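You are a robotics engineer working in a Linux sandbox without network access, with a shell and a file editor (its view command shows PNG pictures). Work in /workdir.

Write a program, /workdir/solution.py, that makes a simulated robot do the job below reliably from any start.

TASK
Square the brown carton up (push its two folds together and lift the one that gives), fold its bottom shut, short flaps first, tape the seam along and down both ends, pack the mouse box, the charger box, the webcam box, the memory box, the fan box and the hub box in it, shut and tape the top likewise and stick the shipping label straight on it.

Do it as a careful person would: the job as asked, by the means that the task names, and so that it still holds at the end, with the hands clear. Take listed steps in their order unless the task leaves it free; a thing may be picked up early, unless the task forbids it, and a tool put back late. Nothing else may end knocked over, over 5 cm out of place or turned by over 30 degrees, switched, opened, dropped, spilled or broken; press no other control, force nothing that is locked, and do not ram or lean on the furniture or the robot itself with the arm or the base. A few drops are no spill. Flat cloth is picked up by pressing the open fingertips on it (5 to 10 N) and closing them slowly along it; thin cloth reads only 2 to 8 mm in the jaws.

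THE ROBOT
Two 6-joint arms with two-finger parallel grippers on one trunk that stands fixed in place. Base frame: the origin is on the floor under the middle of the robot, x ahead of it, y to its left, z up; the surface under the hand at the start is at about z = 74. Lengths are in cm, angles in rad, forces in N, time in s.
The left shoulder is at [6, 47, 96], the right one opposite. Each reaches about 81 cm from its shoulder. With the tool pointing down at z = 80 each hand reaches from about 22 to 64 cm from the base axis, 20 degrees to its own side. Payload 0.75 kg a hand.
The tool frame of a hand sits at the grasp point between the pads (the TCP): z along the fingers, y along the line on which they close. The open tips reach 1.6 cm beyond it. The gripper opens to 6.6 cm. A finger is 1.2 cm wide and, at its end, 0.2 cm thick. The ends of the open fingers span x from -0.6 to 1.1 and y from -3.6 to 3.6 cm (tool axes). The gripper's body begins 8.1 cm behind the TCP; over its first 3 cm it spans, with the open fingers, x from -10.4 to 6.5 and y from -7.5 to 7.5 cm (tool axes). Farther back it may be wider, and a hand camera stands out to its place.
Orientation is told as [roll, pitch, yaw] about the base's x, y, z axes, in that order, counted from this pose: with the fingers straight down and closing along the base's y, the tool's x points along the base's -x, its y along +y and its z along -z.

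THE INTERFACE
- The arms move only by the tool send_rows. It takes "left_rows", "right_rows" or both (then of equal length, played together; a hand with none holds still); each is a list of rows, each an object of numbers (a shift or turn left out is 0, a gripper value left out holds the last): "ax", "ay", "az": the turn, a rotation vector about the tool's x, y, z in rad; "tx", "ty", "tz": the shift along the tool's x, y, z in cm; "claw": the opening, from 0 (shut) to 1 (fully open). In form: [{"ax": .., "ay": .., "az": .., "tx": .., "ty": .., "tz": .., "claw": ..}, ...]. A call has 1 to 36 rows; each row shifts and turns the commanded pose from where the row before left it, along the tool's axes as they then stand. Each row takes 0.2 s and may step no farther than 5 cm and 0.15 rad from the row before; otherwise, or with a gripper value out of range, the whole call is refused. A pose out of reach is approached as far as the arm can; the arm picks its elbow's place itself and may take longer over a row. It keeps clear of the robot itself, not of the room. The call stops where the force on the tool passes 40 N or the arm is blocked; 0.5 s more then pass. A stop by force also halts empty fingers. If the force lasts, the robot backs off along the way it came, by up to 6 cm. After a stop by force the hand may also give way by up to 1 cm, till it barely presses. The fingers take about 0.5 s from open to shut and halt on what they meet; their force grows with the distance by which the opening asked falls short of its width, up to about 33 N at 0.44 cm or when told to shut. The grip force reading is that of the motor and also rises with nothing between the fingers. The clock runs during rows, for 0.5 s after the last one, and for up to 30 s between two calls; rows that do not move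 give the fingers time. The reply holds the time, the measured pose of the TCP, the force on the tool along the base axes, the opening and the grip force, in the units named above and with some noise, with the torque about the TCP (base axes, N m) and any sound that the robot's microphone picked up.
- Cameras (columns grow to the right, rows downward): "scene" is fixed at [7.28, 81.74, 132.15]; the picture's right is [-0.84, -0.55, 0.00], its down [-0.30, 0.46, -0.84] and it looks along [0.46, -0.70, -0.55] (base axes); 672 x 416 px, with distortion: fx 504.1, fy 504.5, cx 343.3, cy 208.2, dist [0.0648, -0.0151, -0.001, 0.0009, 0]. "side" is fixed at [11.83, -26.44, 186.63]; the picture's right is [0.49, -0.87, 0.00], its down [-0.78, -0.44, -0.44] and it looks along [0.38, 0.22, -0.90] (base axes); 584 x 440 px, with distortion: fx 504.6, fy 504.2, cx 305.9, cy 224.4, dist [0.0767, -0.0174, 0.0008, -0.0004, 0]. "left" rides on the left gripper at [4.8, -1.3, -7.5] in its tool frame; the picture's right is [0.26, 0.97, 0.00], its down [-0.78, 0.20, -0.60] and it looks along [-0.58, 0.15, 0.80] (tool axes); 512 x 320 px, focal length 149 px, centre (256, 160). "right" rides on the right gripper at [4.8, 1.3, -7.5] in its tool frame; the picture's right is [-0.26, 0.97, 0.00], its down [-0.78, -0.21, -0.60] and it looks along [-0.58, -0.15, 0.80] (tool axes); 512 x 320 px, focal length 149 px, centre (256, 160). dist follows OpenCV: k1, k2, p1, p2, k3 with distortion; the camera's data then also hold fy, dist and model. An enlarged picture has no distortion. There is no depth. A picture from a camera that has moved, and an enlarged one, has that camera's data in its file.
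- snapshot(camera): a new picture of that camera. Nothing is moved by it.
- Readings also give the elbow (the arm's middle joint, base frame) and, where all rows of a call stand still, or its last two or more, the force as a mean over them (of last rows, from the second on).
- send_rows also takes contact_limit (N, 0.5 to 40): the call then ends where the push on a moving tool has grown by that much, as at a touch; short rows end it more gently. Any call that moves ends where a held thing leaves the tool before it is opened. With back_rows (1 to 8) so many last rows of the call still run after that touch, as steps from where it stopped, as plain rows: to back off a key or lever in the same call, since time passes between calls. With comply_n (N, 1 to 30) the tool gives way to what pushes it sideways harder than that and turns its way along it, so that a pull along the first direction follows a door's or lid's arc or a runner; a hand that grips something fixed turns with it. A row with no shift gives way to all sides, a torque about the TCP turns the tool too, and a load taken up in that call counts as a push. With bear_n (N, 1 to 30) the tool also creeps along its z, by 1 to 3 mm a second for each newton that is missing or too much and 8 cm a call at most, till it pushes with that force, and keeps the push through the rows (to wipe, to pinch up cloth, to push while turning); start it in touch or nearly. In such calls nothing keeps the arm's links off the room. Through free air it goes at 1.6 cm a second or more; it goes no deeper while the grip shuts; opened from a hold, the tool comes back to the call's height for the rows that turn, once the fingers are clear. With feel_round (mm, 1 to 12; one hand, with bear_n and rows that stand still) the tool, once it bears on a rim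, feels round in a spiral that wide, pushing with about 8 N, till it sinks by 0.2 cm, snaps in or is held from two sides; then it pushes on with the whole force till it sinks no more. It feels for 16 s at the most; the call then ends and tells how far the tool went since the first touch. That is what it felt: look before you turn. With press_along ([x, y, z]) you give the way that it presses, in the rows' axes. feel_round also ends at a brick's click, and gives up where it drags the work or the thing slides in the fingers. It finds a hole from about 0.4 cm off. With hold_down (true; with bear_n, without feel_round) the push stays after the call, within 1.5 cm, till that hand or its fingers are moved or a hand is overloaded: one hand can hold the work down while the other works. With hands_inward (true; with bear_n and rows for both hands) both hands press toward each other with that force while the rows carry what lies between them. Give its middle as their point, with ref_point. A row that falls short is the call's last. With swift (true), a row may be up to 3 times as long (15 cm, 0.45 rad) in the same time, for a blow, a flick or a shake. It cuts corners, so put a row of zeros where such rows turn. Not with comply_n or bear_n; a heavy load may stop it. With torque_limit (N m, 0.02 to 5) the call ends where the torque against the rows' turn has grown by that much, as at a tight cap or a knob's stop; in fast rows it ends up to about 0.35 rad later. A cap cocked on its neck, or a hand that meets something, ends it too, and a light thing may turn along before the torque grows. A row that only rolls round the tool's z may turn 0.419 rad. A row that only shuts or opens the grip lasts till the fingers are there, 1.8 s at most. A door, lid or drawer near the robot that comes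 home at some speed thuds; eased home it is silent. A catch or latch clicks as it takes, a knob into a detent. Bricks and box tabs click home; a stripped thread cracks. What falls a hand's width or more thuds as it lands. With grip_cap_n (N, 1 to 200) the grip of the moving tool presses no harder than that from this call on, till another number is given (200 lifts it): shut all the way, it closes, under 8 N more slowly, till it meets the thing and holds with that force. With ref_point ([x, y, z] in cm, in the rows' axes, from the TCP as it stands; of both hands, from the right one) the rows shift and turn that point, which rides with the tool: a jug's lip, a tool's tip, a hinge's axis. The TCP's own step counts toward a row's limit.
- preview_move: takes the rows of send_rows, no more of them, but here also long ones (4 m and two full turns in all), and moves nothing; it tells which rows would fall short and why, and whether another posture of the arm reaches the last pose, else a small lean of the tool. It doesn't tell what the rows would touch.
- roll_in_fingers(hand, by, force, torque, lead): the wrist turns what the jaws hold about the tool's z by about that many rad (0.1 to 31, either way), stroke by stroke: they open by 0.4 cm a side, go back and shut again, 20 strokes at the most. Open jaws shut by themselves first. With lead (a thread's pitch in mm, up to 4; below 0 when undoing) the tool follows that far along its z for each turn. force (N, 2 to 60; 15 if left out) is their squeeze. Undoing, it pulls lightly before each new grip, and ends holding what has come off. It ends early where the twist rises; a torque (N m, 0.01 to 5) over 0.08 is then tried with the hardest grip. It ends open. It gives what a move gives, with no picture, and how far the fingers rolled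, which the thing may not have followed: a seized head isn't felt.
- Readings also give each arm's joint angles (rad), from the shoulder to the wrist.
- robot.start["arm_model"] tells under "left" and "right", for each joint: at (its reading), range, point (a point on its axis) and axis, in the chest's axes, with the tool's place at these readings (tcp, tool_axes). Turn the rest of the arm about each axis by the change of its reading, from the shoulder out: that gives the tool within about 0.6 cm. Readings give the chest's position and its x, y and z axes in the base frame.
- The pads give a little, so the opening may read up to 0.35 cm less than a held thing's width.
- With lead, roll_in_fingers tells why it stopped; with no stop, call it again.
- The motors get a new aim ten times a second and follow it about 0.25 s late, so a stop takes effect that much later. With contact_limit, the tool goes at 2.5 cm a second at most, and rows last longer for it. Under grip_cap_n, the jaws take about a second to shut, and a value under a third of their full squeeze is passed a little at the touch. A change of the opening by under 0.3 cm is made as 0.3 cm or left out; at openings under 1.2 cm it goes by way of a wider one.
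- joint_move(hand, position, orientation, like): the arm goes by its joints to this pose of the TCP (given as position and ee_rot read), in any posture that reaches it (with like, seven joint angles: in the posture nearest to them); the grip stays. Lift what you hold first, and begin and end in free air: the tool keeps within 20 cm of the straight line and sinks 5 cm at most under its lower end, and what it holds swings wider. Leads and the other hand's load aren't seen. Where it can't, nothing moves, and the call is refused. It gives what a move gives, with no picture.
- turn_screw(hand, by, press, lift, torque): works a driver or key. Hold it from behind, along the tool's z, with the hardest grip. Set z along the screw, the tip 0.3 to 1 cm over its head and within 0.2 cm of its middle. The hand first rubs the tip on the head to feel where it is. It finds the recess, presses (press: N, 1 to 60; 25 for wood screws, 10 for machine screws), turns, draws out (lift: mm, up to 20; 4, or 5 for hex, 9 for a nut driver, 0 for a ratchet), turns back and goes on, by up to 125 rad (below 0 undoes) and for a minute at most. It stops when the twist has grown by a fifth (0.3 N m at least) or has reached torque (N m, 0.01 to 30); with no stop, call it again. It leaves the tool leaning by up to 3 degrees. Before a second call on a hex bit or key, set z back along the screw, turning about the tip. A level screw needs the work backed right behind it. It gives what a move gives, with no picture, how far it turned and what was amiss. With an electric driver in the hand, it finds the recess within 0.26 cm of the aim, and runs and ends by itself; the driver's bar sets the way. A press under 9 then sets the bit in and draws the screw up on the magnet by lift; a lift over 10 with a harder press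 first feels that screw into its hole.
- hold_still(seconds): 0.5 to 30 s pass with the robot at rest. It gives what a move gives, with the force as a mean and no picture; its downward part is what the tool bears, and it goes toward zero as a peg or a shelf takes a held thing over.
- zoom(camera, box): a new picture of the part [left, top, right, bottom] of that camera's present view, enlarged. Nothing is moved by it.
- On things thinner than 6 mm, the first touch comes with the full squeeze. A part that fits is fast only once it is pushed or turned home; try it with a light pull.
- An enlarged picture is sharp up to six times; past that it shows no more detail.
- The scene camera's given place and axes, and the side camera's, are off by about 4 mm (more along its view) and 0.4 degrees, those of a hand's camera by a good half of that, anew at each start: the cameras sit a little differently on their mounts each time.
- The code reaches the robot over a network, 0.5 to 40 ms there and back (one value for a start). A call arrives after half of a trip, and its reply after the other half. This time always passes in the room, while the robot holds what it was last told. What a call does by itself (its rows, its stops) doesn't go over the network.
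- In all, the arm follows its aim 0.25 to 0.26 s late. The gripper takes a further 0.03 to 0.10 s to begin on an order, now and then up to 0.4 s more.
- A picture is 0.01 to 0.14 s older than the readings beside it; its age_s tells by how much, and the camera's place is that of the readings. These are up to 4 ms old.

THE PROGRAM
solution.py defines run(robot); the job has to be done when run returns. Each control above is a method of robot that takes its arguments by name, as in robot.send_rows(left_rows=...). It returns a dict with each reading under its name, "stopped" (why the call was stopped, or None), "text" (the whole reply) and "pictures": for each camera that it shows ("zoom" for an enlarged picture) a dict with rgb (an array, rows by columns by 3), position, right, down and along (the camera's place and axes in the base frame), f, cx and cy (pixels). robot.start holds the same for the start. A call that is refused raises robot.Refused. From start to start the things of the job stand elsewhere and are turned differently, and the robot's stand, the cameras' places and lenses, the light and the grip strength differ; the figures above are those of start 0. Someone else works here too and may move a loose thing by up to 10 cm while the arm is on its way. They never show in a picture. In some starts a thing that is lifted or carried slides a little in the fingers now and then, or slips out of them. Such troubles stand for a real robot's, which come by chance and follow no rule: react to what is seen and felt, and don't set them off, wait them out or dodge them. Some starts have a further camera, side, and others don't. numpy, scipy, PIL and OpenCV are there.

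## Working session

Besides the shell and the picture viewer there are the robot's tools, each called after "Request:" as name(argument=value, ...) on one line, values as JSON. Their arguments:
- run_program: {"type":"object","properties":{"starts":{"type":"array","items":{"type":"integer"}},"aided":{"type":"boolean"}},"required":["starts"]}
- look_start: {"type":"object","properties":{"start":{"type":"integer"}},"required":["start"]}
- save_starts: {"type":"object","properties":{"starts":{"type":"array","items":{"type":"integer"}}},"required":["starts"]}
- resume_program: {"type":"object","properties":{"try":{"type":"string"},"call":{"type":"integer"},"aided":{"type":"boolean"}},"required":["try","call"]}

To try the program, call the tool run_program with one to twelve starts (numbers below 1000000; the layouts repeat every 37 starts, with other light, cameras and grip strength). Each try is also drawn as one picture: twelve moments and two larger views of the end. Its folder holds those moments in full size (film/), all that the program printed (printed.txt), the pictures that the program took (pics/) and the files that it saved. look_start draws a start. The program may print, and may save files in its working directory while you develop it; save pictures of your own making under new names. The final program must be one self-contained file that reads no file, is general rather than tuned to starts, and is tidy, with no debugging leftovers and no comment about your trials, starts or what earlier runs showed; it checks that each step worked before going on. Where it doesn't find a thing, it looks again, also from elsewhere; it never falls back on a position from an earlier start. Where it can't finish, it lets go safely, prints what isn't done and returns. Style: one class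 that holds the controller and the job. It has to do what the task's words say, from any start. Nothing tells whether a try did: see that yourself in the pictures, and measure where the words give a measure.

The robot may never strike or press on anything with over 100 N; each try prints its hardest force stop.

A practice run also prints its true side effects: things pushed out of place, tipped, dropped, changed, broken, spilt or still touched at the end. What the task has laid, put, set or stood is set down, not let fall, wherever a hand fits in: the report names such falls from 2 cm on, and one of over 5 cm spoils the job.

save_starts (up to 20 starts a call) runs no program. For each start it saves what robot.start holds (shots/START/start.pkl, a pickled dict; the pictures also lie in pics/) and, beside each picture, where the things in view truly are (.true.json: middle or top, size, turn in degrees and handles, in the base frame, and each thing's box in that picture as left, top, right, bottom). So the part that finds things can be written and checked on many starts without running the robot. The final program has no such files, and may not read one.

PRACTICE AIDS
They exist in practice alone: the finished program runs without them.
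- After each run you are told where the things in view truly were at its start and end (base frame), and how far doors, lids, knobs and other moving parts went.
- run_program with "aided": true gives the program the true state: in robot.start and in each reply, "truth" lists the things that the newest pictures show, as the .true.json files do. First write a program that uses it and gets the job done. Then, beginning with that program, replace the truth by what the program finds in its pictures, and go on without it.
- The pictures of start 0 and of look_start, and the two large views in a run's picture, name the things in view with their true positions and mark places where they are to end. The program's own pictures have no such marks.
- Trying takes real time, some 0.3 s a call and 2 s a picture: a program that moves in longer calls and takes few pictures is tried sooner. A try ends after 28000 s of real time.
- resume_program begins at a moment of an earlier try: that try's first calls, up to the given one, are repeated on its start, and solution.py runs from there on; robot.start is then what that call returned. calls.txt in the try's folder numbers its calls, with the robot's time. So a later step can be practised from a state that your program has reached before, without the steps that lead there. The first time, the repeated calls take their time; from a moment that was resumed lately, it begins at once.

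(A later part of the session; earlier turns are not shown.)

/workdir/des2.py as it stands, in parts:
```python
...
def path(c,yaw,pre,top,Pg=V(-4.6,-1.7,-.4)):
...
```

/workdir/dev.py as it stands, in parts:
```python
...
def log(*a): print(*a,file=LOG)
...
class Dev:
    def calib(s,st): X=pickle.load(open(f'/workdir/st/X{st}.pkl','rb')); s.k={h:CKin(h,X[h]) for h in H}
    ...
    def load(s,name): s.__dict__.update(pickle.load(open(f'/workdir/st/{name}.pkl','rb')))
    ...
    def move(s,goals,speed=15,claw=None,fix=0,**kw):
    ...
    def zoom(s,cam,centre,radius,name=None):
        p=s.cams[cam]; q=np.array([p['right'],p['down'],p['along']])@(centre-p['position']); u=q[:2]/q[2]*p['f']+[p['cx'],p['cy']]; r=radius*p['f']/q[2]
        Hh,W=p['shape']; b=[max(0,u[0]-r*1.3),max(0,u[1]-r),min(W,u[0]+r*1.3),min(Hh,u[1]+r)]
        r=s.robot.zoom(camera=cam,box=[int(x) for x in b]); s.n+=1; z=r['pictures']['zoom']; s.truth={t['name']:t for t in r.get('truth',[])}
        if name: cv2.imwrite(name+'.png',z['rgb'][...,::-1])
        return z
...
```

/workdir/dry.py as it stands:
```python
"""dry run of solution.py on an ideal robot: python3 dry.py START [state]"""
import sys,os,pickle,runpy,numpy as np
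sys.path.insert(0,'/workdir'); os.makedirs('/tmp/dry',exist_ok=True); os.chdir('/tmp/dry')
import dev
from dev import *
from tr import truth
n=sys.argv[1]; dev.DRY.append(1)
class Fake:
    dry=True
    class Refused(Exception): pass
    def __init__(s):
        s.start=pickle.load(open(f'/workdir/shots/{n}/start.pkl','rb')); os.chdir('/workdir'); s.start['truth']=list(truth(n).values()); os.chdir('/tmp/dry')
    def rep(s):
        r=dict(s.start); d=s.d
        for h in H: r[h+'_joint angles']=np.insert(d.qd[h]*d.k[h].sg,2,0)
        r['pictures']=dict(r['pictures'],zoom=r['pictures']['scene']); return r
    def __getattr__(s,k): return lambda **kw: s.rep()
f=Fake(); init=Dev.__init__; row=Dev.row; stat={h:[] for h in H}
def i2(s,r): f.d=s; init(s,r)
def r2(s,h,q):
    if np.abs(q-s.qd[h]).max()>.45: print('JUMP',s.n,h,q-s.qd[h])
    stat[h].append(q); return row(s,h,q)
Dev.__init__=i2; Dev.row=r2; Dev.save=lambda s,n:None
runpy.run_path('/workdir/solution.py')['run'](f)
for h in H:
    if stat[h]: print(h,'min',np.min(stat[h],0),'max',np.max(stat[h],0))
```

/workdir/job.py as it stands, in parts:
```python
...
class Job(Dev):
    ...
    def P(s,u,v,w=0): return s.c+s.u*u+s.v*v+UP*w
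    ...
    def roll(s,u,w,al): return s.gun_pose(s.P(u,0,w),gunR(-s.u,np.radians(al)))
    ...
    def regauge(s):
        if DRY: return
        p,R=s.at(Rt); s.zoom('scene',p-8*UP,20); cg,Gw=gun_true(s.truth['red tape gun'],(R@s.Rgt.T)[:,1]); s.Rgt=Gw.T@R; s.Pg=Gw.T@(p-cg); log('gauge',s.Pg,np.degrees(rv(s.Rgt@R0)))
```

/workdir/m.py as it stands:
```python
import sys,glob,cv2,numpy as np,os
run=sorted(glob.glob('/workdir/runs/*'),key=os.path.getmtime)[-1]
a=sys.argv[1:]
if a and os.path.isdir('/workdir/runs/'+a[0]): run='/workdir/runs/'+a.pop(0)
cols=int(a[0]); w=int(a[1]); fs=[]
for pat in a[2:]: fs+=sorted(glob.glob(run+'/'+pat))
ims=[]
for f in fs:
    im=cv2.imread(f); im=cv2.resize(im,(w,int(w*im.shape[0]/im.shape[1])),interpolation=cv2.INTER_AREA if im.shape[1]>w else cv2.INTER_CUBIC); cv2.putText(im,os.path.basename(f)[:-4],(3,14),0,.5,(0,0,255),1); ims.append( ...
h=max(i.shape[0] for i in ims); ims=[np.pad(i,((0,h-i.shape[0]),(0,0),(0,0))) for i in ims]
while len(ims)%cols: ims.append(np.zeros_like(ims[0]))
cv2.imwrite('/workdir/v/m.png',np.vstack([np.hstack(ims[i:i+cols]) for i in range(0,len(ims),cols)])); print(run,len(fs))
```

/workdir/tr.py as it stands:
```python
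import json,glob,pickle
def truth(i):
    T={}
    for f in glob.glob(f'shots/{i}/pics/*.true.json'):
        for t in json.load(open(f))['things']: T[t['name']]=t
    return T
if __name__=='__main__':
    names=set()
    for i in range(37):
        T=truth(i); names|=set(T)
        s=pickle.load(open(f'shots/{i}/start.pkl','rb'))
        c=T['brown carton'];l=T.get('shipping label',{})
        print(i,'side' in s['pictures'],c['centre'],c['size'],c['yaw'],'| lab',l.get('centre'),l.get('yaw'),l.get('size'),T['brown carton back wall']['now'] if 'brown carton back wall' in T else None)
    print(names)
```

View /workdir/v/m.png

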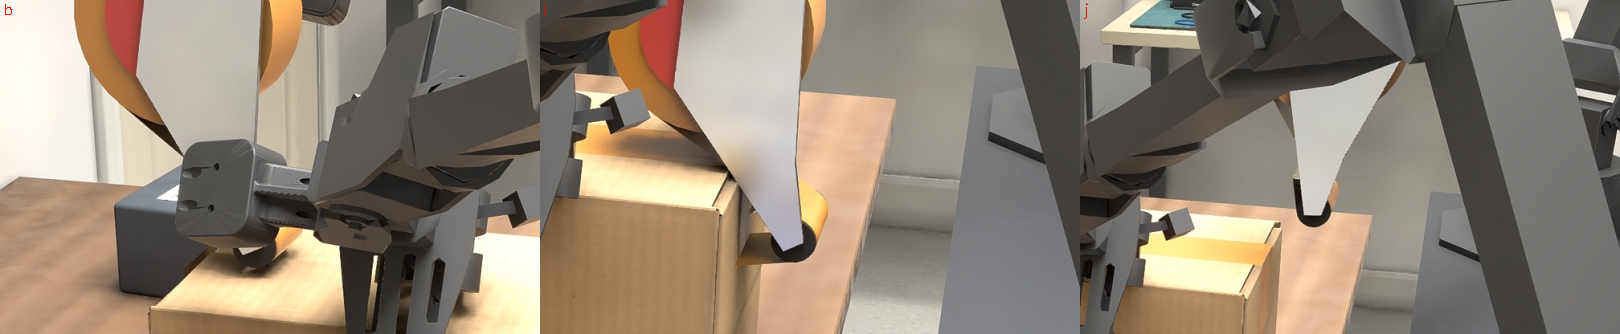

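```bash
cd /workdir
cat > solution.py <<'E'
import sys; sys.path.insert(0,'/workdir')
from job import *
def run(robot):
    d=Job(robot); d.load('t6'); d.calib(4)
    d.move({Rt:d.roll(-14,-2,70)},2.5); d.regauge()
    for n,p in zip('abcdefghijkl',((-15,-4.5,60),(-15,0,60),(-15,4,60),(-15,4,25),(-15.5,-2,25),(-14.5,-4.5,25),(-14.3,-4.5,15),(-14,-4.5,5),(-14,-3,5),(-14,-1,10),(-15,2,15),(-17,4,25))):
        d.move({Rt:d.roll(*p)},6); d.zoom('scene',d.P(-13,0,-1),7,n); log(n,d.r['right_torque'],d.r['text'].count('sound'),[l for l in d.r['text'].split('\n') if not l.startswith(('left','right','chest','t:','stops'))])
E
python3 dry.py 4 2>&1 | tail -3
```

```text
right min [ 0.68 -0.48  2.31  1.85  0.58 -1.14] max [ 1.45 -0.08  2.76  2.93  1.09  0.78]
```

Request:
resume_program(try="053_start4", call=204, aided=true)

```text
start 4: the program ran to its end; ended at 461 s after 26 calls; force stops 0; side effects: parcel back bottom is still touched; parcel gun is still touched; picture: runs/054_start4/film.png
truly, at the start (base frame, cm): brown carton middle [44.5, 1.3, 74.2], turned -91.0 degrees; mouse box middle [33.2, 18.3, 75.9], turned -71.0 degrees; brown carton inside top [40.0, 1.3, 82.3], turned -91.0 degrees; charger box middle [42.4, 34.0, 75.7], turned -69.0 degrees; webcam box middle [63.4, 16.1, 76.3], turned -46.0 degrees; memory box middle [45.3, 21.3, 75.0], turned 156.0 degrees; fan box middle [65.4, -11.1, 75.2], turned 79.0 degrees; hub box middle [55.2, 27.7, 75.2], turned -3.0 degrees; shipping label middle [64.2, -56.7, 81.5], turned -97.0 degrees; brown carton back bottom flap middle [35.2, -14.6, 75.1], turned to 0.0 degrees (shut 90.0, open 0.0); brown carton back wall middle [44.3, -14.7, 75.1], turned to 178.0 degrees (shut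 90.0, open 0.0); brown carton front bottom flap middle [35.3, 1.4, 74.2], turned to 0.0 degrees (shut 90.0, open 0.0); brown carton left bottom flap middle [35.8, 4.4, 74.8], turned to 0.0 degrees (shut 90.0, open 0.0); brown carton left wall middle [44.5, 4.3, 74.8], turned to 2.0 degrees (shut 90.0, open 0.0); brown carton back top flap middle [53.4, -14.8, 75.1], turned to 0.0 degrees (shut 90.0, open 0.0); brown carton left top flap middle [53.3, 4.2, 74.8], turned to 0.0 degrees (shut 90.0, open 0.0)
truly, at the end (base frame, cm): brown carton middle [40.0, -19.8, 87.1], turned -1.0 degrees; mouse box middle [32.8, 18.7, 75.9], turned -70.0 degrees; brown carton inside top [40.1, -11.6, 91.6], turned -1.0 degrees; charger box middle [42.4, 34.0, 75.7], turned -69.0 degrees; webcam box middle [63.4, 16.2, 76.3], turned -47.0 degrees; memory box middle [45.3, 21.3, 75.0], turned 156.0 degrees; fan box middle [65.4, -11.1, 75.2], turned 79.0 degrees; hub box middle [55.2, 27.7, 75.2], turned -3.0 degrees; shipping label middle [64.2, -56.7, 81.5], turned -97.0 degrees; brown carton back bottom flap middle [40.2, -7.5, 92.2], turned to 90.3 degrees (shut 90.0, open 0.0); brown carton back wall middle [40.3, -3.4, 87.1], turned to 90.1 degrees (shut 90.0, open 0.0); red tape gun middle [22.2, -11.0, 111.8], turned 0.0 degrees; brown carton left bottom flap middle [33.0, -11.5, 91.8], turned to 90.0 degrees (shut 90.0, open 0.0); brown carton front bottom flap middle [40.1, -15.7, 92.2], turned to 90.2 degrees (shut 90.0, open 0.0); brown carton right bottom flap middle [47.3, -11.7, 91.8], turned to 90.0 degrees (shut 90.0, open 0.0); brown carton left wall middle [29.0, -11.4, 87.1], turned to 89.9 degrees (shut 90.0, open 0.0)
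truly, parts that move: brown carton back bottom flap turns from 90 (shut) to 0 (open) degrees: 0 at the start, 0 to 90.3 on the way, 90.3 at the end; brown carton back wall turns from 90 (shut) to 0 (open) degrees: 178 at the start, 90.1 to 178 on the way, 90.1 at the end; brown carton front bottom flap turns from 90 (shut) to 0 (open) degrees: 0 at the start, 0 to 90.3 on the way, 90.2 at the end; brown carton left bottom flap turns from 90 (shut) to 0 (open) degrees: 0 at the start, 0 to 90 on the way, 90 at the end; brown carton left wall turns from 90 (shut) to 0 (open) degrees: 2 at the start, 2 to 89.9 on the way, 89.9 at the end; brown carton back top flap turns from 90 (shut) to 0 (open) degrees: 0 at the start, 0 to 0 on the way, 0 at the end; brown carton left top flap turns from 90 (shut) to 0 (open) degrees: 0 at the start, 0 to 0 on the way, 0 at the end; brown carton right bottom flap turns from 90 (shut) to 0 (open) degrees: 90 at the start, 90 to 90 on the way, 90 at the end
```

```bash
cd /workdir && ./lg | cut -c1-180; python3 m.py 6 270 '?.png'
```

```text
gauge [-5.3  -1.4  -0.25] [ 0.04 -0.38 11.77]
a [0.08, 0.36, 0.0] 0 []
b [0.13, 0.34, -0.01] 0 []
c [0.1, 0.31, 0.04] 0 []
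d [-0.02, 0.25, -0.14] 0 ['heard: snap']
e [-0.17, 0.17, -0.12] 0 []
f [-0.15, 0.15, -0.04] 0 []
g [0.08, 0.49, -0.05] 0 []
h [-0.12, 0.83, -0.11] 0 []
i [0.25, 0.53, 0.02] 0 []
j [0.1, 0.34, 0.07] 0 []
k [0.1, 0.22, 0.07] 0 []
l [0.0, 0.22, 0.11] 0 []
/workdir/runs/054_start4 12
```

View /workdir/v/m.png

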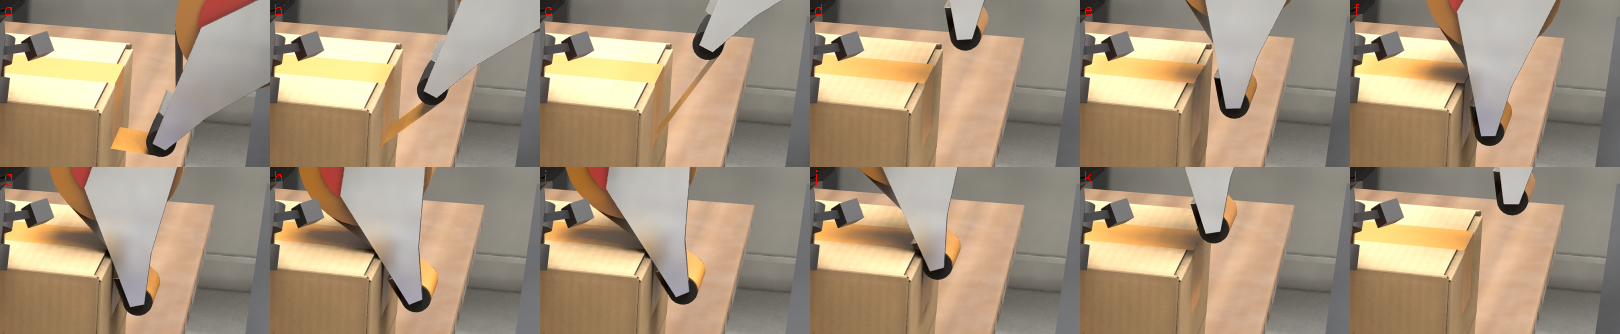

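```bash
cd /workdir
cat tr.py; cat > lay.py <<'E'
import cv2,numpy as np
from tr import truth
ims=[]
COL={'mouse':(255,120,0),'charger':(200,200,200),'webcam':(0,220,240),'memory':(0,170,0),'fan':(0,0,255),'hub':(0,0,0)}
for i in range(37):
    T=truth(str(i)); k=1.75; im=np.full((int(66*k),int(140*k),3),255,np.uint8)
    P=lambda x,y:(int((72-y)*k),int((80-x)*k))
    def rect(c,a,b,yaw,col,th=-1,off=0):
        u=np.array([np.cos(np.radians(yaw)),np.sin(np.radians(yaw))]); v=np.array([-u[1],u[0]]); c=np.array(c[:2])+off*u
        p=np.array([P(*(c+u*a/2*s+v*b/2*t)) for s,t in((1,1),(1,-1),(-1,-1),(-1,1))]); cv2.fillPoly(im,[p],col) if th<0 else cv2.polylines(im,[p],True,col,1)
    if 'brown carton' in T: t=T['brown carton']; rect(t['centre'],38,26.2,t['yaw'],(150,200,230),off=8)
    for n,c in COL.items():
        if n+' box' in T: t=T[n+' box']; rect(t['centre'],t['size'][0],t['size'][1],t['yaw'],c)
    if 'shipping label' in T: t=T['shipping label']; rect(t['centre'],t['size'][0],t['size'][1],t['yaw'],(200,0,200),1)
    if 'red tape gun' in T: t=T['red tape gun']; rect(t['centre'],30,12,t['yaw'],(0,0,255),1)
    for y in (47,-47): cv2.circle(im,P(6,y),int(57*k),(180,180,180),1)
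    cv2.putText(im,str(i),(2,12),0,.4,(0,0,0),1); im[-1]=0; im[:,-1]=0; ims.append(im)
ims+=[ims[0]*0]*5
cv2.imwrite('v/m.png',np.vstack([np.hstack(ims[i:i+6]) for i in range(0,42,6)]))
E
python3 lay.py
```

```text
import json,glob,pickle
def truth(i):
    T={}
    for f in glob.glob(f'shots/{i}/pics/*.true.json'):
        for t in json.load(open(f))['things']: T[t['name']]=t
    return T
if __name__=='__main__':
    names=set()
    for i in range(37):
        T=truth(i); names|=set(T)
        s=pickle.load(open(f'shots/{i}/start.pkl','rb'))
        c=T['brown carton'];l=T.get('shipping label',{})
        print(i,'side' in s['pictures'],c['centre'],c['size'],c['yaw'],'| lab',l.get('centre'),l.get('yaw'),l.get('size'),T['brown carton back wall']['now'] if 'brown carton back wall' in T else None)
    print(names)
```

View /workdir/v/m.png

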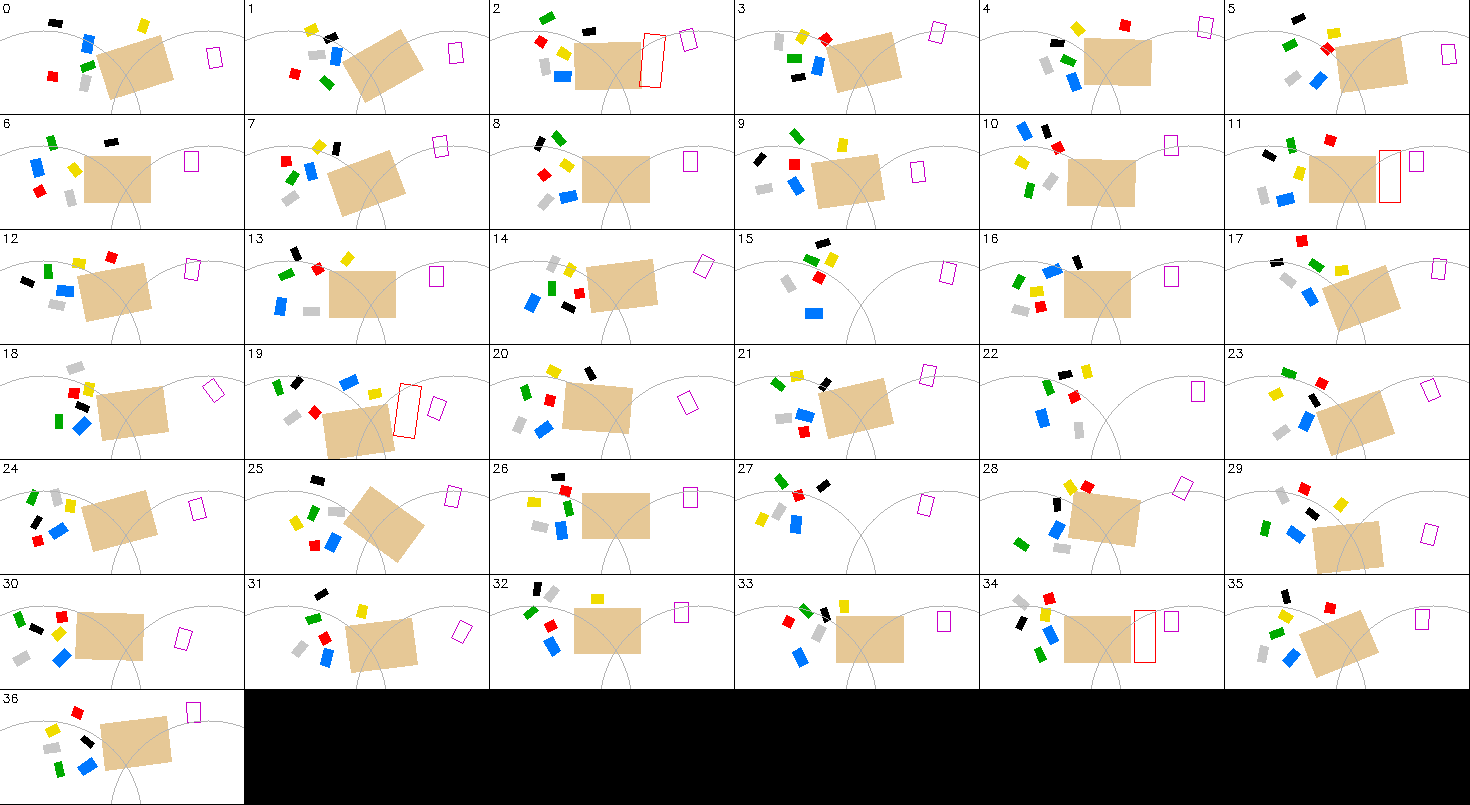

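```bash
cd /workdir && ls
```

```text
__pycache__
an1.py
an1b.py
an2.py
an3.py
an4.py
an5.py
cal.py
cal2.py
cal3.py
camerr.py
des2.py
design.py
dev.py
dry.py
gg.py
job.py
kin.py
lay.py
lg
lib0.py
m.py
mkx.py
mont.py
ortho.py
pics
runs
s_flap.py
s_tape.py
s_turn.py
shots
solution.py
st
start0
tr.py
tr2.py
v
```

```bash
cd /workdir && cat kin.py dev.py
```

```text
import numpy as np
from scipy.spatial.transform import Rotation as Rot
def rv(R): return Rot.from_matrix(R).as_rotvec()
def ex(v): return Rot.from_rotvec(np.array(v,float)).as_matrix()
def Rx(a): c,s=np.cos(a),np.sin(a); return np.array([[1,0,0],[0,c,-s],[0,s,c]])
def Ry(a): c,s=np.cos(a),np.sin(a); return np.array([[c,0,s],[0,1,0],[-s,0,c]])
def Rz(a): c,s=np.cos(a),np.sin(a); return np.array([[c,-s,0],[s,c,0],[0,0,1]])
def unit(v): v=np.array(v,float); return v/np.linalg.norm(v)
R0=np.diag([-1.,1.,-1.])
def wrap(a): return (a+np.pi)%(2*np.pi)-np.pi
class Kin:
    """q = yaw, shoulder, elbow, forearm roll, wrist pitch, wrist roll; mirror-free signs (as the right arm)."""
    def __init__(s,side,model=None):
        s.sg=np.array([-1,1,1,-1,1,-1.]) if side=='left' else np.ones(6)
        s.S=np.array([6,47. if side=='left' else -47.,96]); s.a=np.hypot(30,5.955); s.off=np.arctan2(5.955,30); s.b=30.; s.c=19.97
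        s.lo=np.array([-3.054,-1.815,.5,-3.054,-1.8326,-3.054]); s.hi=np.array([3.054,1.2217,3.1067,3.054,2.199,3.054])
    def read(s,q7): return np.delete(np.array(q7,float),2)*s.sg
    def frames(s,q):
        A=Rz(q[0]); E=s.S+A@Ry(q[1]+s.off)@[0,0,s.a]
        F=A@Ry(q[1]+q[2]-np.pi/2); W=E+F[:,0]*s.b
        G=F@Rx(q[3]); T=G@Ry(q[4])@Rx(q[5])
        P=W+T[:,0]*s.c
        R=T@np.array([[0,0,1],[0,1,0],[-1,0,0.]])
        ax=np.array([[0,0,1.],A[:,1],A[:,1],F[:,0],G[:,1],T[:,0]]); pt=np.array([s.S,s.S,E,W,W,W])
        return P,R,ax,pt
    def fk(s,q): return s.frames(q)[:2]
    def jac(s,q):
        P,R,ax,pt=s.frames(q); return np.vstack([np.cross(ax,P-pt).T,ax.T])
    def ik(s,p,R,ref=None):
        w=p-R[:,2]*s.c-s.S; r=np.hypot(w[0],w[1]); d=np.linalg.norm(w)
        if d>s.a+s.b-.15 or d<5: return None
        q=np.zeros(6); q[0]=np.arctan2(w[1],w[0])
        t=np.arctan2(r,w[2]); al=np.arccos((s.a**2+d*d-s.b**2)/(2*s.a*d)); be=np.arccos((s.b**2+d*d-s.a**2)/(2*s.b*d))
        q[1]=t-al-s.off; q[2]=t+be-q[1]
        T=(Rz(q[0])@Ry(q[1]+q[2]-np.pi/2)).T@R@np.array([[0,0,1],[0,1,0],[-1,0,0.]]).T
        b=np.arccos(np.clip(T[0,0],-1,1)); a=np.arctan2(T[1,0],-T[2,0]); c=np.arctan2(T[0,1],T[0,2])
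        o=[np.r_[q[:3],a,b,c],np.r_[q[:3],wrap(a+np.pi),-b,wrap(c+np.pi)]]
        if ref is None: return o[0]
        for k in o: k[[3,5]]=ref[[3,5]]+wrap(k[[3,5]]-ref[[3,5]])
        return min(o,key=lambda k:np.abs(k-ref).sum())
    def ok(s,q,m=.03): return q is not None and (q>s.lo+m).all() and (q<s.hi-m).all()
class CKin(Kin):
    """calibrated: x = joint offsets, base shift, base turn, camera shift, camera turn"""
    def __init__(s,side,x): Kin.__init__(s,side); s.x=np.array(x); s.B=ex(s.x[9:12]); s.nom=Kin(side)
    def frames(s,q):
        P,R,ax,pt=s.nom.frames(q+s.x[:6]); f=lambda X:s.S+(X-s.S)@s.B.T+s.x[6:9]
        return f(P),s.B@R,ax@s.B.T,f(pt)
    def ik(s,p,R,ref=None):
        q=s.nom.ik(s.S+s.B.T@(p-s.S-s.x[6:9]),s.B.T@R,None if ref is None else ref+s.x[:6])
        return None if q is None else q-s.x[:6]
import numpy as np, cv2, time, pickle
from kin import *
np.set_printoptions(precision=2,suppress=True,linewidth=170)
LOG=open('log.txt','w',buffering=1)
def log(*a): print(*a,file=LOG)
H=('left','right'); L,Rt=H
UP=np.array([0,0,1.])
def V(*a): return np.array(a,float)
def meas(r,h): return np.array(r[h+'_position'],float), Rot.from_euler('xyz',r[h+'_ee_rot']).as_matrix()@R0
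def tool(z,y):
    z=unit(z); y=unit(np.array(y,float)-np.dot(y,z)*z); return np.column_stack([np.cross(y,z),y,z])
def toolx(z,x):
    z=unit(z); x=unit(np.array(x,float)-np.dot(x,z)*z); return np.column_stack([x,np.cross(z,x),z])
PLAY=np.radians([.12,.8,.6,.1,.25,.1])
VERB=[]
FLEX=V(0,1,1,3,3,0)/20000
NOM={h:Kin(h) for h in H}
class Dev:
    def calib(s,st): X=pickle.load(open(f'/workdir/st/X{st}.pkl','rb')); s.k={h:CKin(h,X[h]) for h in H}
    def __init__(s,robot):
        s.robot=robot; s.r=robot.start; s.k={h:Kin(h) for h in H}; s.n=0
        s.qd={};s.lead={};s.bias={};s.cmd={};s.way={h:np.zeros(6) for h in H};s.load_n={h:0 for h in H}
        for h in H: s.sync(h,True)
        s.claw={h:s.r[h+'_width']/6.6 for h in H}
    def qm(s,h): return s.k[h].read(s.r[h+'_joint angles'])
    def at(s,h): return s.k[h].fk(s.qm(h))
    def aim(s,h): return s.k[h].fk(s.qd[h])
    def sync(s,h,first=False):
        s.qd[h]=s.qm(h); s.bias[h]=np.zeros(6)
        if first: s.lead[h]=np.zeros(6)
        s.cmd[h]=NOM[h].fk(s.qd[h])
    def save(s,name): pickle.dump({k:v for k,v in s.__dict__.items() if k not in('robot','r')},open(f'/workdir/st/{name}.pkl','wb')); log('SAVED',name,'call',s.n)
    def load(s,name): s.__dict__.update(pickle.load(open(f'/workdir/st/{name}.pkl','rb')))
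    def ff(s,h,q):
        P,R,ax,pt=NOM[h].frames(q); E,W=pt[2],pt[3]; G=W+8*R[:,2]; lev=lambda c,j:np.cross(c-pt[j],-UP)@ax[j]/30
        g=lev(G,1)+lev(W,1)+.7*lev(E,1); w=s.load_n[h]*30*np.array([lev(P,j) for j in range(6)])*FLEX
        return np.radians([0,.2+.31*g,.35,2.2*lev(G,3),.9*lev(G,4),0])+w,np.radians([.22,.48+.15*g,.48,.27,.3,.22])
    def row(s,h,q):
        sag,fr=s.ff(h,q); s.way[h]=np.clip(s.way[h]+4*(q-s.qd[h])/fr,-1,1); s.bias[h]*=np.exp(-np.abs(q-s.qd[h]).max()*1.5); s.qd[h]=q
        p,R=s.cmd[h]; p1,R1=NOM[h].fk(q-sag+s.way[h]*fr+s.bias[h])
        t=R.T@(p1-p); a=rv(R.T@R1)
        f=min(1,4.95/max(np.linalg.norm(t),1e-9),.148/max(np.linalg.norm(a),1e-9)); t=t*f; a=a*f
        s.cmd[h]=(p+R@t,R@ex(a))
        return dict(zip(('tx','ty','tz','ax','ay','az'),map(float,np.r_[t,a])))
    def play(s,Q,claw=None,**kw):
        n=len(next(iter(Q.values())))
        for i in range(0,n,36):
            rows={h:[s.row(h,q) for q in Q[h][i:i+36]] for h in Q}
            for h,c in (claw or {}).items():
                if isinstance(c,tuple):
                    for w,k in zip(rows[h],np.linspace(*c,len(rows[h])+1)[1:]): w['claw']=float(k)
                    c=c[1]
                else: rows[h][0]['claw']=c
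                s.claw[h]=c
            claw=None
            s.r=s.robot.send_rows(**{h+'_rows':w for h,w in rows.items()},**kw); s.n+=1
            if s.r['stopped'] or 'out of reach' in s.r['text']:
                log('STOP',s.n,s.r['stopped'] or 'REACH')
                for h in Q: s.sync(h)
                return False
        return True
    def move(s,goals,speed=15,claw=None,fix=0,**kw):
        goals={h:(g if isinstance(g,list) else [g]) for h,g in goals.items()}
        Q={h:[] for h in goals}; last={h:s.aim(h) for h in goals}; ref={h:s.qd[h] for h in goals}
        for i in range(len(next(iter(goals.values())))):
            D={h:(goals[h][i][0]-last[h][0],rv(goals[h][i][1]@last[h][1].T)) for h in goals}
            n=max(1,int(np.ceil(max(max(np.linalg.norm(d)/(.2*speed),np.linalg.norm(a)/min(.12,.012*speed)) for d,a in D.values()))))
            for h,(d,a) in D.items():
                for j in range(1,n+1):
                    p,R=last[h][0]+d*j/n,ex(a*j/n)@last[h][1]
                    q=s.k[h].ik(p,R,ref[h])
                    if not s.k[h].ok(q): raise RuntimeError(f'unreachable {h} {p} {R[:,2]} {q}')
                    ref[h]=q; Q[h].append(q)
                last[h]=goals[h][i]
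        ok=s.play(Q,claw,**kw)
        if ok and fix: s.fix(list(goals),fix)
        return ok
    def jmove(s,goals,claw=None,fix=0):
        G={}
        for h,g in goals.items():
            G[h]=g if isinstance(g,np.ndarray) else s.k[h].ik(*g)
            if not s.k[h].ok(G[h]): raise RuntimeError(f'unreachable {h} {g} {G[h]}')
        n=2
        while True:
            Q={h:[s.qd[h]+(G[h]-s.qd[h])*i/n for i in range(n+1)] for h in G}
            P=[[s.k[h].fk(q) for q in Q[h]] for h in G]
            if all(np.linalg.norm(a[0]-b[0])<4.2 and np.linalg.norm(rv(a[1].T@b[1]))<.125 for p in P for a,b in zip(p,p[1:])): break
            n+=2
        ok=s.play({h:Q[h][1:] for h in Q},claw)
        if ok and fix: s.fix(list(goals),fix)
    def fix(s,hands,tol=.2):
        for it in range(3):
            todo=[h for h in hands if np.linalg.norm(s.at(h)[0]-s.aim(h)[0])>tol or np.linalg.norm(rv(s.at(h)[1].T@s.aim(h)[1]))>.015]
            if not todo: break
            for h in todo:
                e=s.qd[h]-s.qm(h); s.bias[h]+=e*(abs(e)>.0012); s.way[h]=np.where(abs(e)>.0012,np.sign(e),s.way[h])
                if VERB: log('fix',h,np.degrees(e),s.at(h)[0]-s.aim(h)[0])
            s.play({h:[s.qd[h]]*2 for h in todo})
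    def grip(s,claw,rows=3,**kw): return s.play({h:[s.qd[h]]*rows for h in claw},claw,**kw)
    def show(s,tag=''):
        log(tag,'n',s.n,'t',s.r.get('t'),' | '.join(f"{h[0]} {s.at(h)[0]} e{s.at(h)[0]-s.aim(h)[0]} F{V(*s.r[h+'_force']).round()} w{s.r[h+'_width']}" for h in H))
    def snap(s,cam):
        r=s.robot.snapshot(camera=cam); s.n+=1; s.truth={t['name']:t for t in r.get('truth',[])}; return r['pictures'][cam]
    def zoom(s,cam,centre,radius,name=None):
        p=s.cams[cam]; q=np.array([p['right'],p['down'],p['along']])@(centre-p['position']); u=q[:2]/q[2]*p['f']+[p['cx'],p['cy']]; r=radius*p['f']/q[2]
        Hh,W=p['shape']; b=[max(0,u[0]-r*1.3),max(0,u[1]-r),min(W,u[0]+r*1.3),min(Hh,u[1]+r)]
        r=s.robot.zoom(camera=cam,box=[int(x) for x in b]); s.n+=1; z=r['pictures']['zoom']; s.truth={t['name']:t for t in r.get('truth',[])}
        if name: cv2.imwrite(name+'.png',z['rgb'][...,::-1])
        return z
    def init_cams(s): s.cams={c:{**{k:v for k,v in p.items() if k!='rgb'},'shape':p['rgb'].shape[:2]} for c,p in s.r['pictures'].items() if c in('scene','side')}
    def angles(s,tag=''):
        T={t['name']:t for t in s.r.get('truth',[])}
        c=T.get('brown carton',{})
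        log(tag,c.get('centre'),c.get('yaw'),c.get('tilt'),{''.join(w[0] if w!='back' else 'k' for w in n.split()[2:]):t['now'] for n,t in T.items() if 'now' in t})
    def brief(s,tag=''):
        T={t['name']:t for t in s.r.get('truth',[])}
        c=T.get('brown carton',{})
        log(tag,'n',s.n,' | '.join(f"{h[0]} e{(s.at(h)[0]-s.aim(h)[0]).round(1)} F{V(*s.r[h+'_force']).round().astype(int)}" for h in H),c.get('centre'),c.get('yaw'),c.get('tilt'),' '.join(''.join(w[0] if w!='back' else 'k' for w in n.split()[2:])+'=%.0f'%t['now'] for n,t in sorted(T.items()) if 'now' in t))
ROLLER=V(14.15,-5.05,0)
def gunR(m,al):
    X=-(np.cos(al)*UP+np.sin(al)*m); Z=np.cross(UP,m); return np.column_stack([X,np.cross(Z,X),Z])
def gun_true(t,y):
    """centre and axes of the gun from its truth and its rough y axis"""
    c=V(*t['centre']); h=V(*t['handles'][0])-c; y=unit(y-np.dot(y,h)*h/(h@h)); h=unit(h); a=np.arctan2(1.7,9.4)
    X=-h*np.cos(a)-y*np.sin(a); Y=y*np.cos(a)-h*np.sin(a); return c,np.column_stack([X,Y,np.cross(X,Y)])
def lookpose(h,cam,target,up=UP):
    """tool pose that puts the hand camera at cam, looking at target"""
    s=-1 if h=='left' else 1
    A=np.column_stack([unit([-.26*s,.97,0]),unit([-.78,-.21*s,-.6]),unit([-.58,-.15*s,.8])]); U,_,Vt=np.linalg.svd(A); A=U@Vt
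    z=unit(target-cam); x=unit(np.cross(z,up)); R=np.column_stack([x,np.cross(z,x),z])@A.T
    return cam-R@V(4.8,1.3*s,-7.5),R
def hzoom(d,h,centre,radius,name=None):
    p,R=d.at(h); s=-1 if h=='left' else 1
    A=np.column_stack([unit([-.26*s,.97,0]),unit([-.78,-.21*s,-.6]),unit([-.58,-.15*s,.8])])
    q=A.T@(R.T@(centre-p)-V(4.8,1.3*s,-7.5)); u=q[:2]/q[2]*149+[256,160]; r=radius*149/q[2]
    r=d.robot.zoom(camera=h,box=[int(x) for x in (max(0,u[0]-r*1.6),max(0,u[1]-r),min(512,u[0]+r*1.6),min(320,u[1]+r))]); d.n+=1
    z=r['pictures']['zoom']; d.truth={t['name']:t for t in r.get('truth',[])}
    if name: cv2.imwrite(name+'.png',z['rgb'][...,::-1])
    return z
DRY=[]
def carton_true(truth):
    """front wall centre, long axis, tube axis (signs as the truth gives them)"""
    T={t['name'][13:]:t for t in truth if 'carton' in t['name']}
    w=[V(*t['axis']) for n,t in T.items() if n.endswith('wall')]; u=[V(*t['axis']) for n,t in sorted(T.items()) if n.endswith('flap') and n[0] in 'fb']
    return V(*T['']['centre']) if '' in T else V(0,0,0),u[0] if u else V(0,0,0),w[0] if w else V(0,0,0)
```

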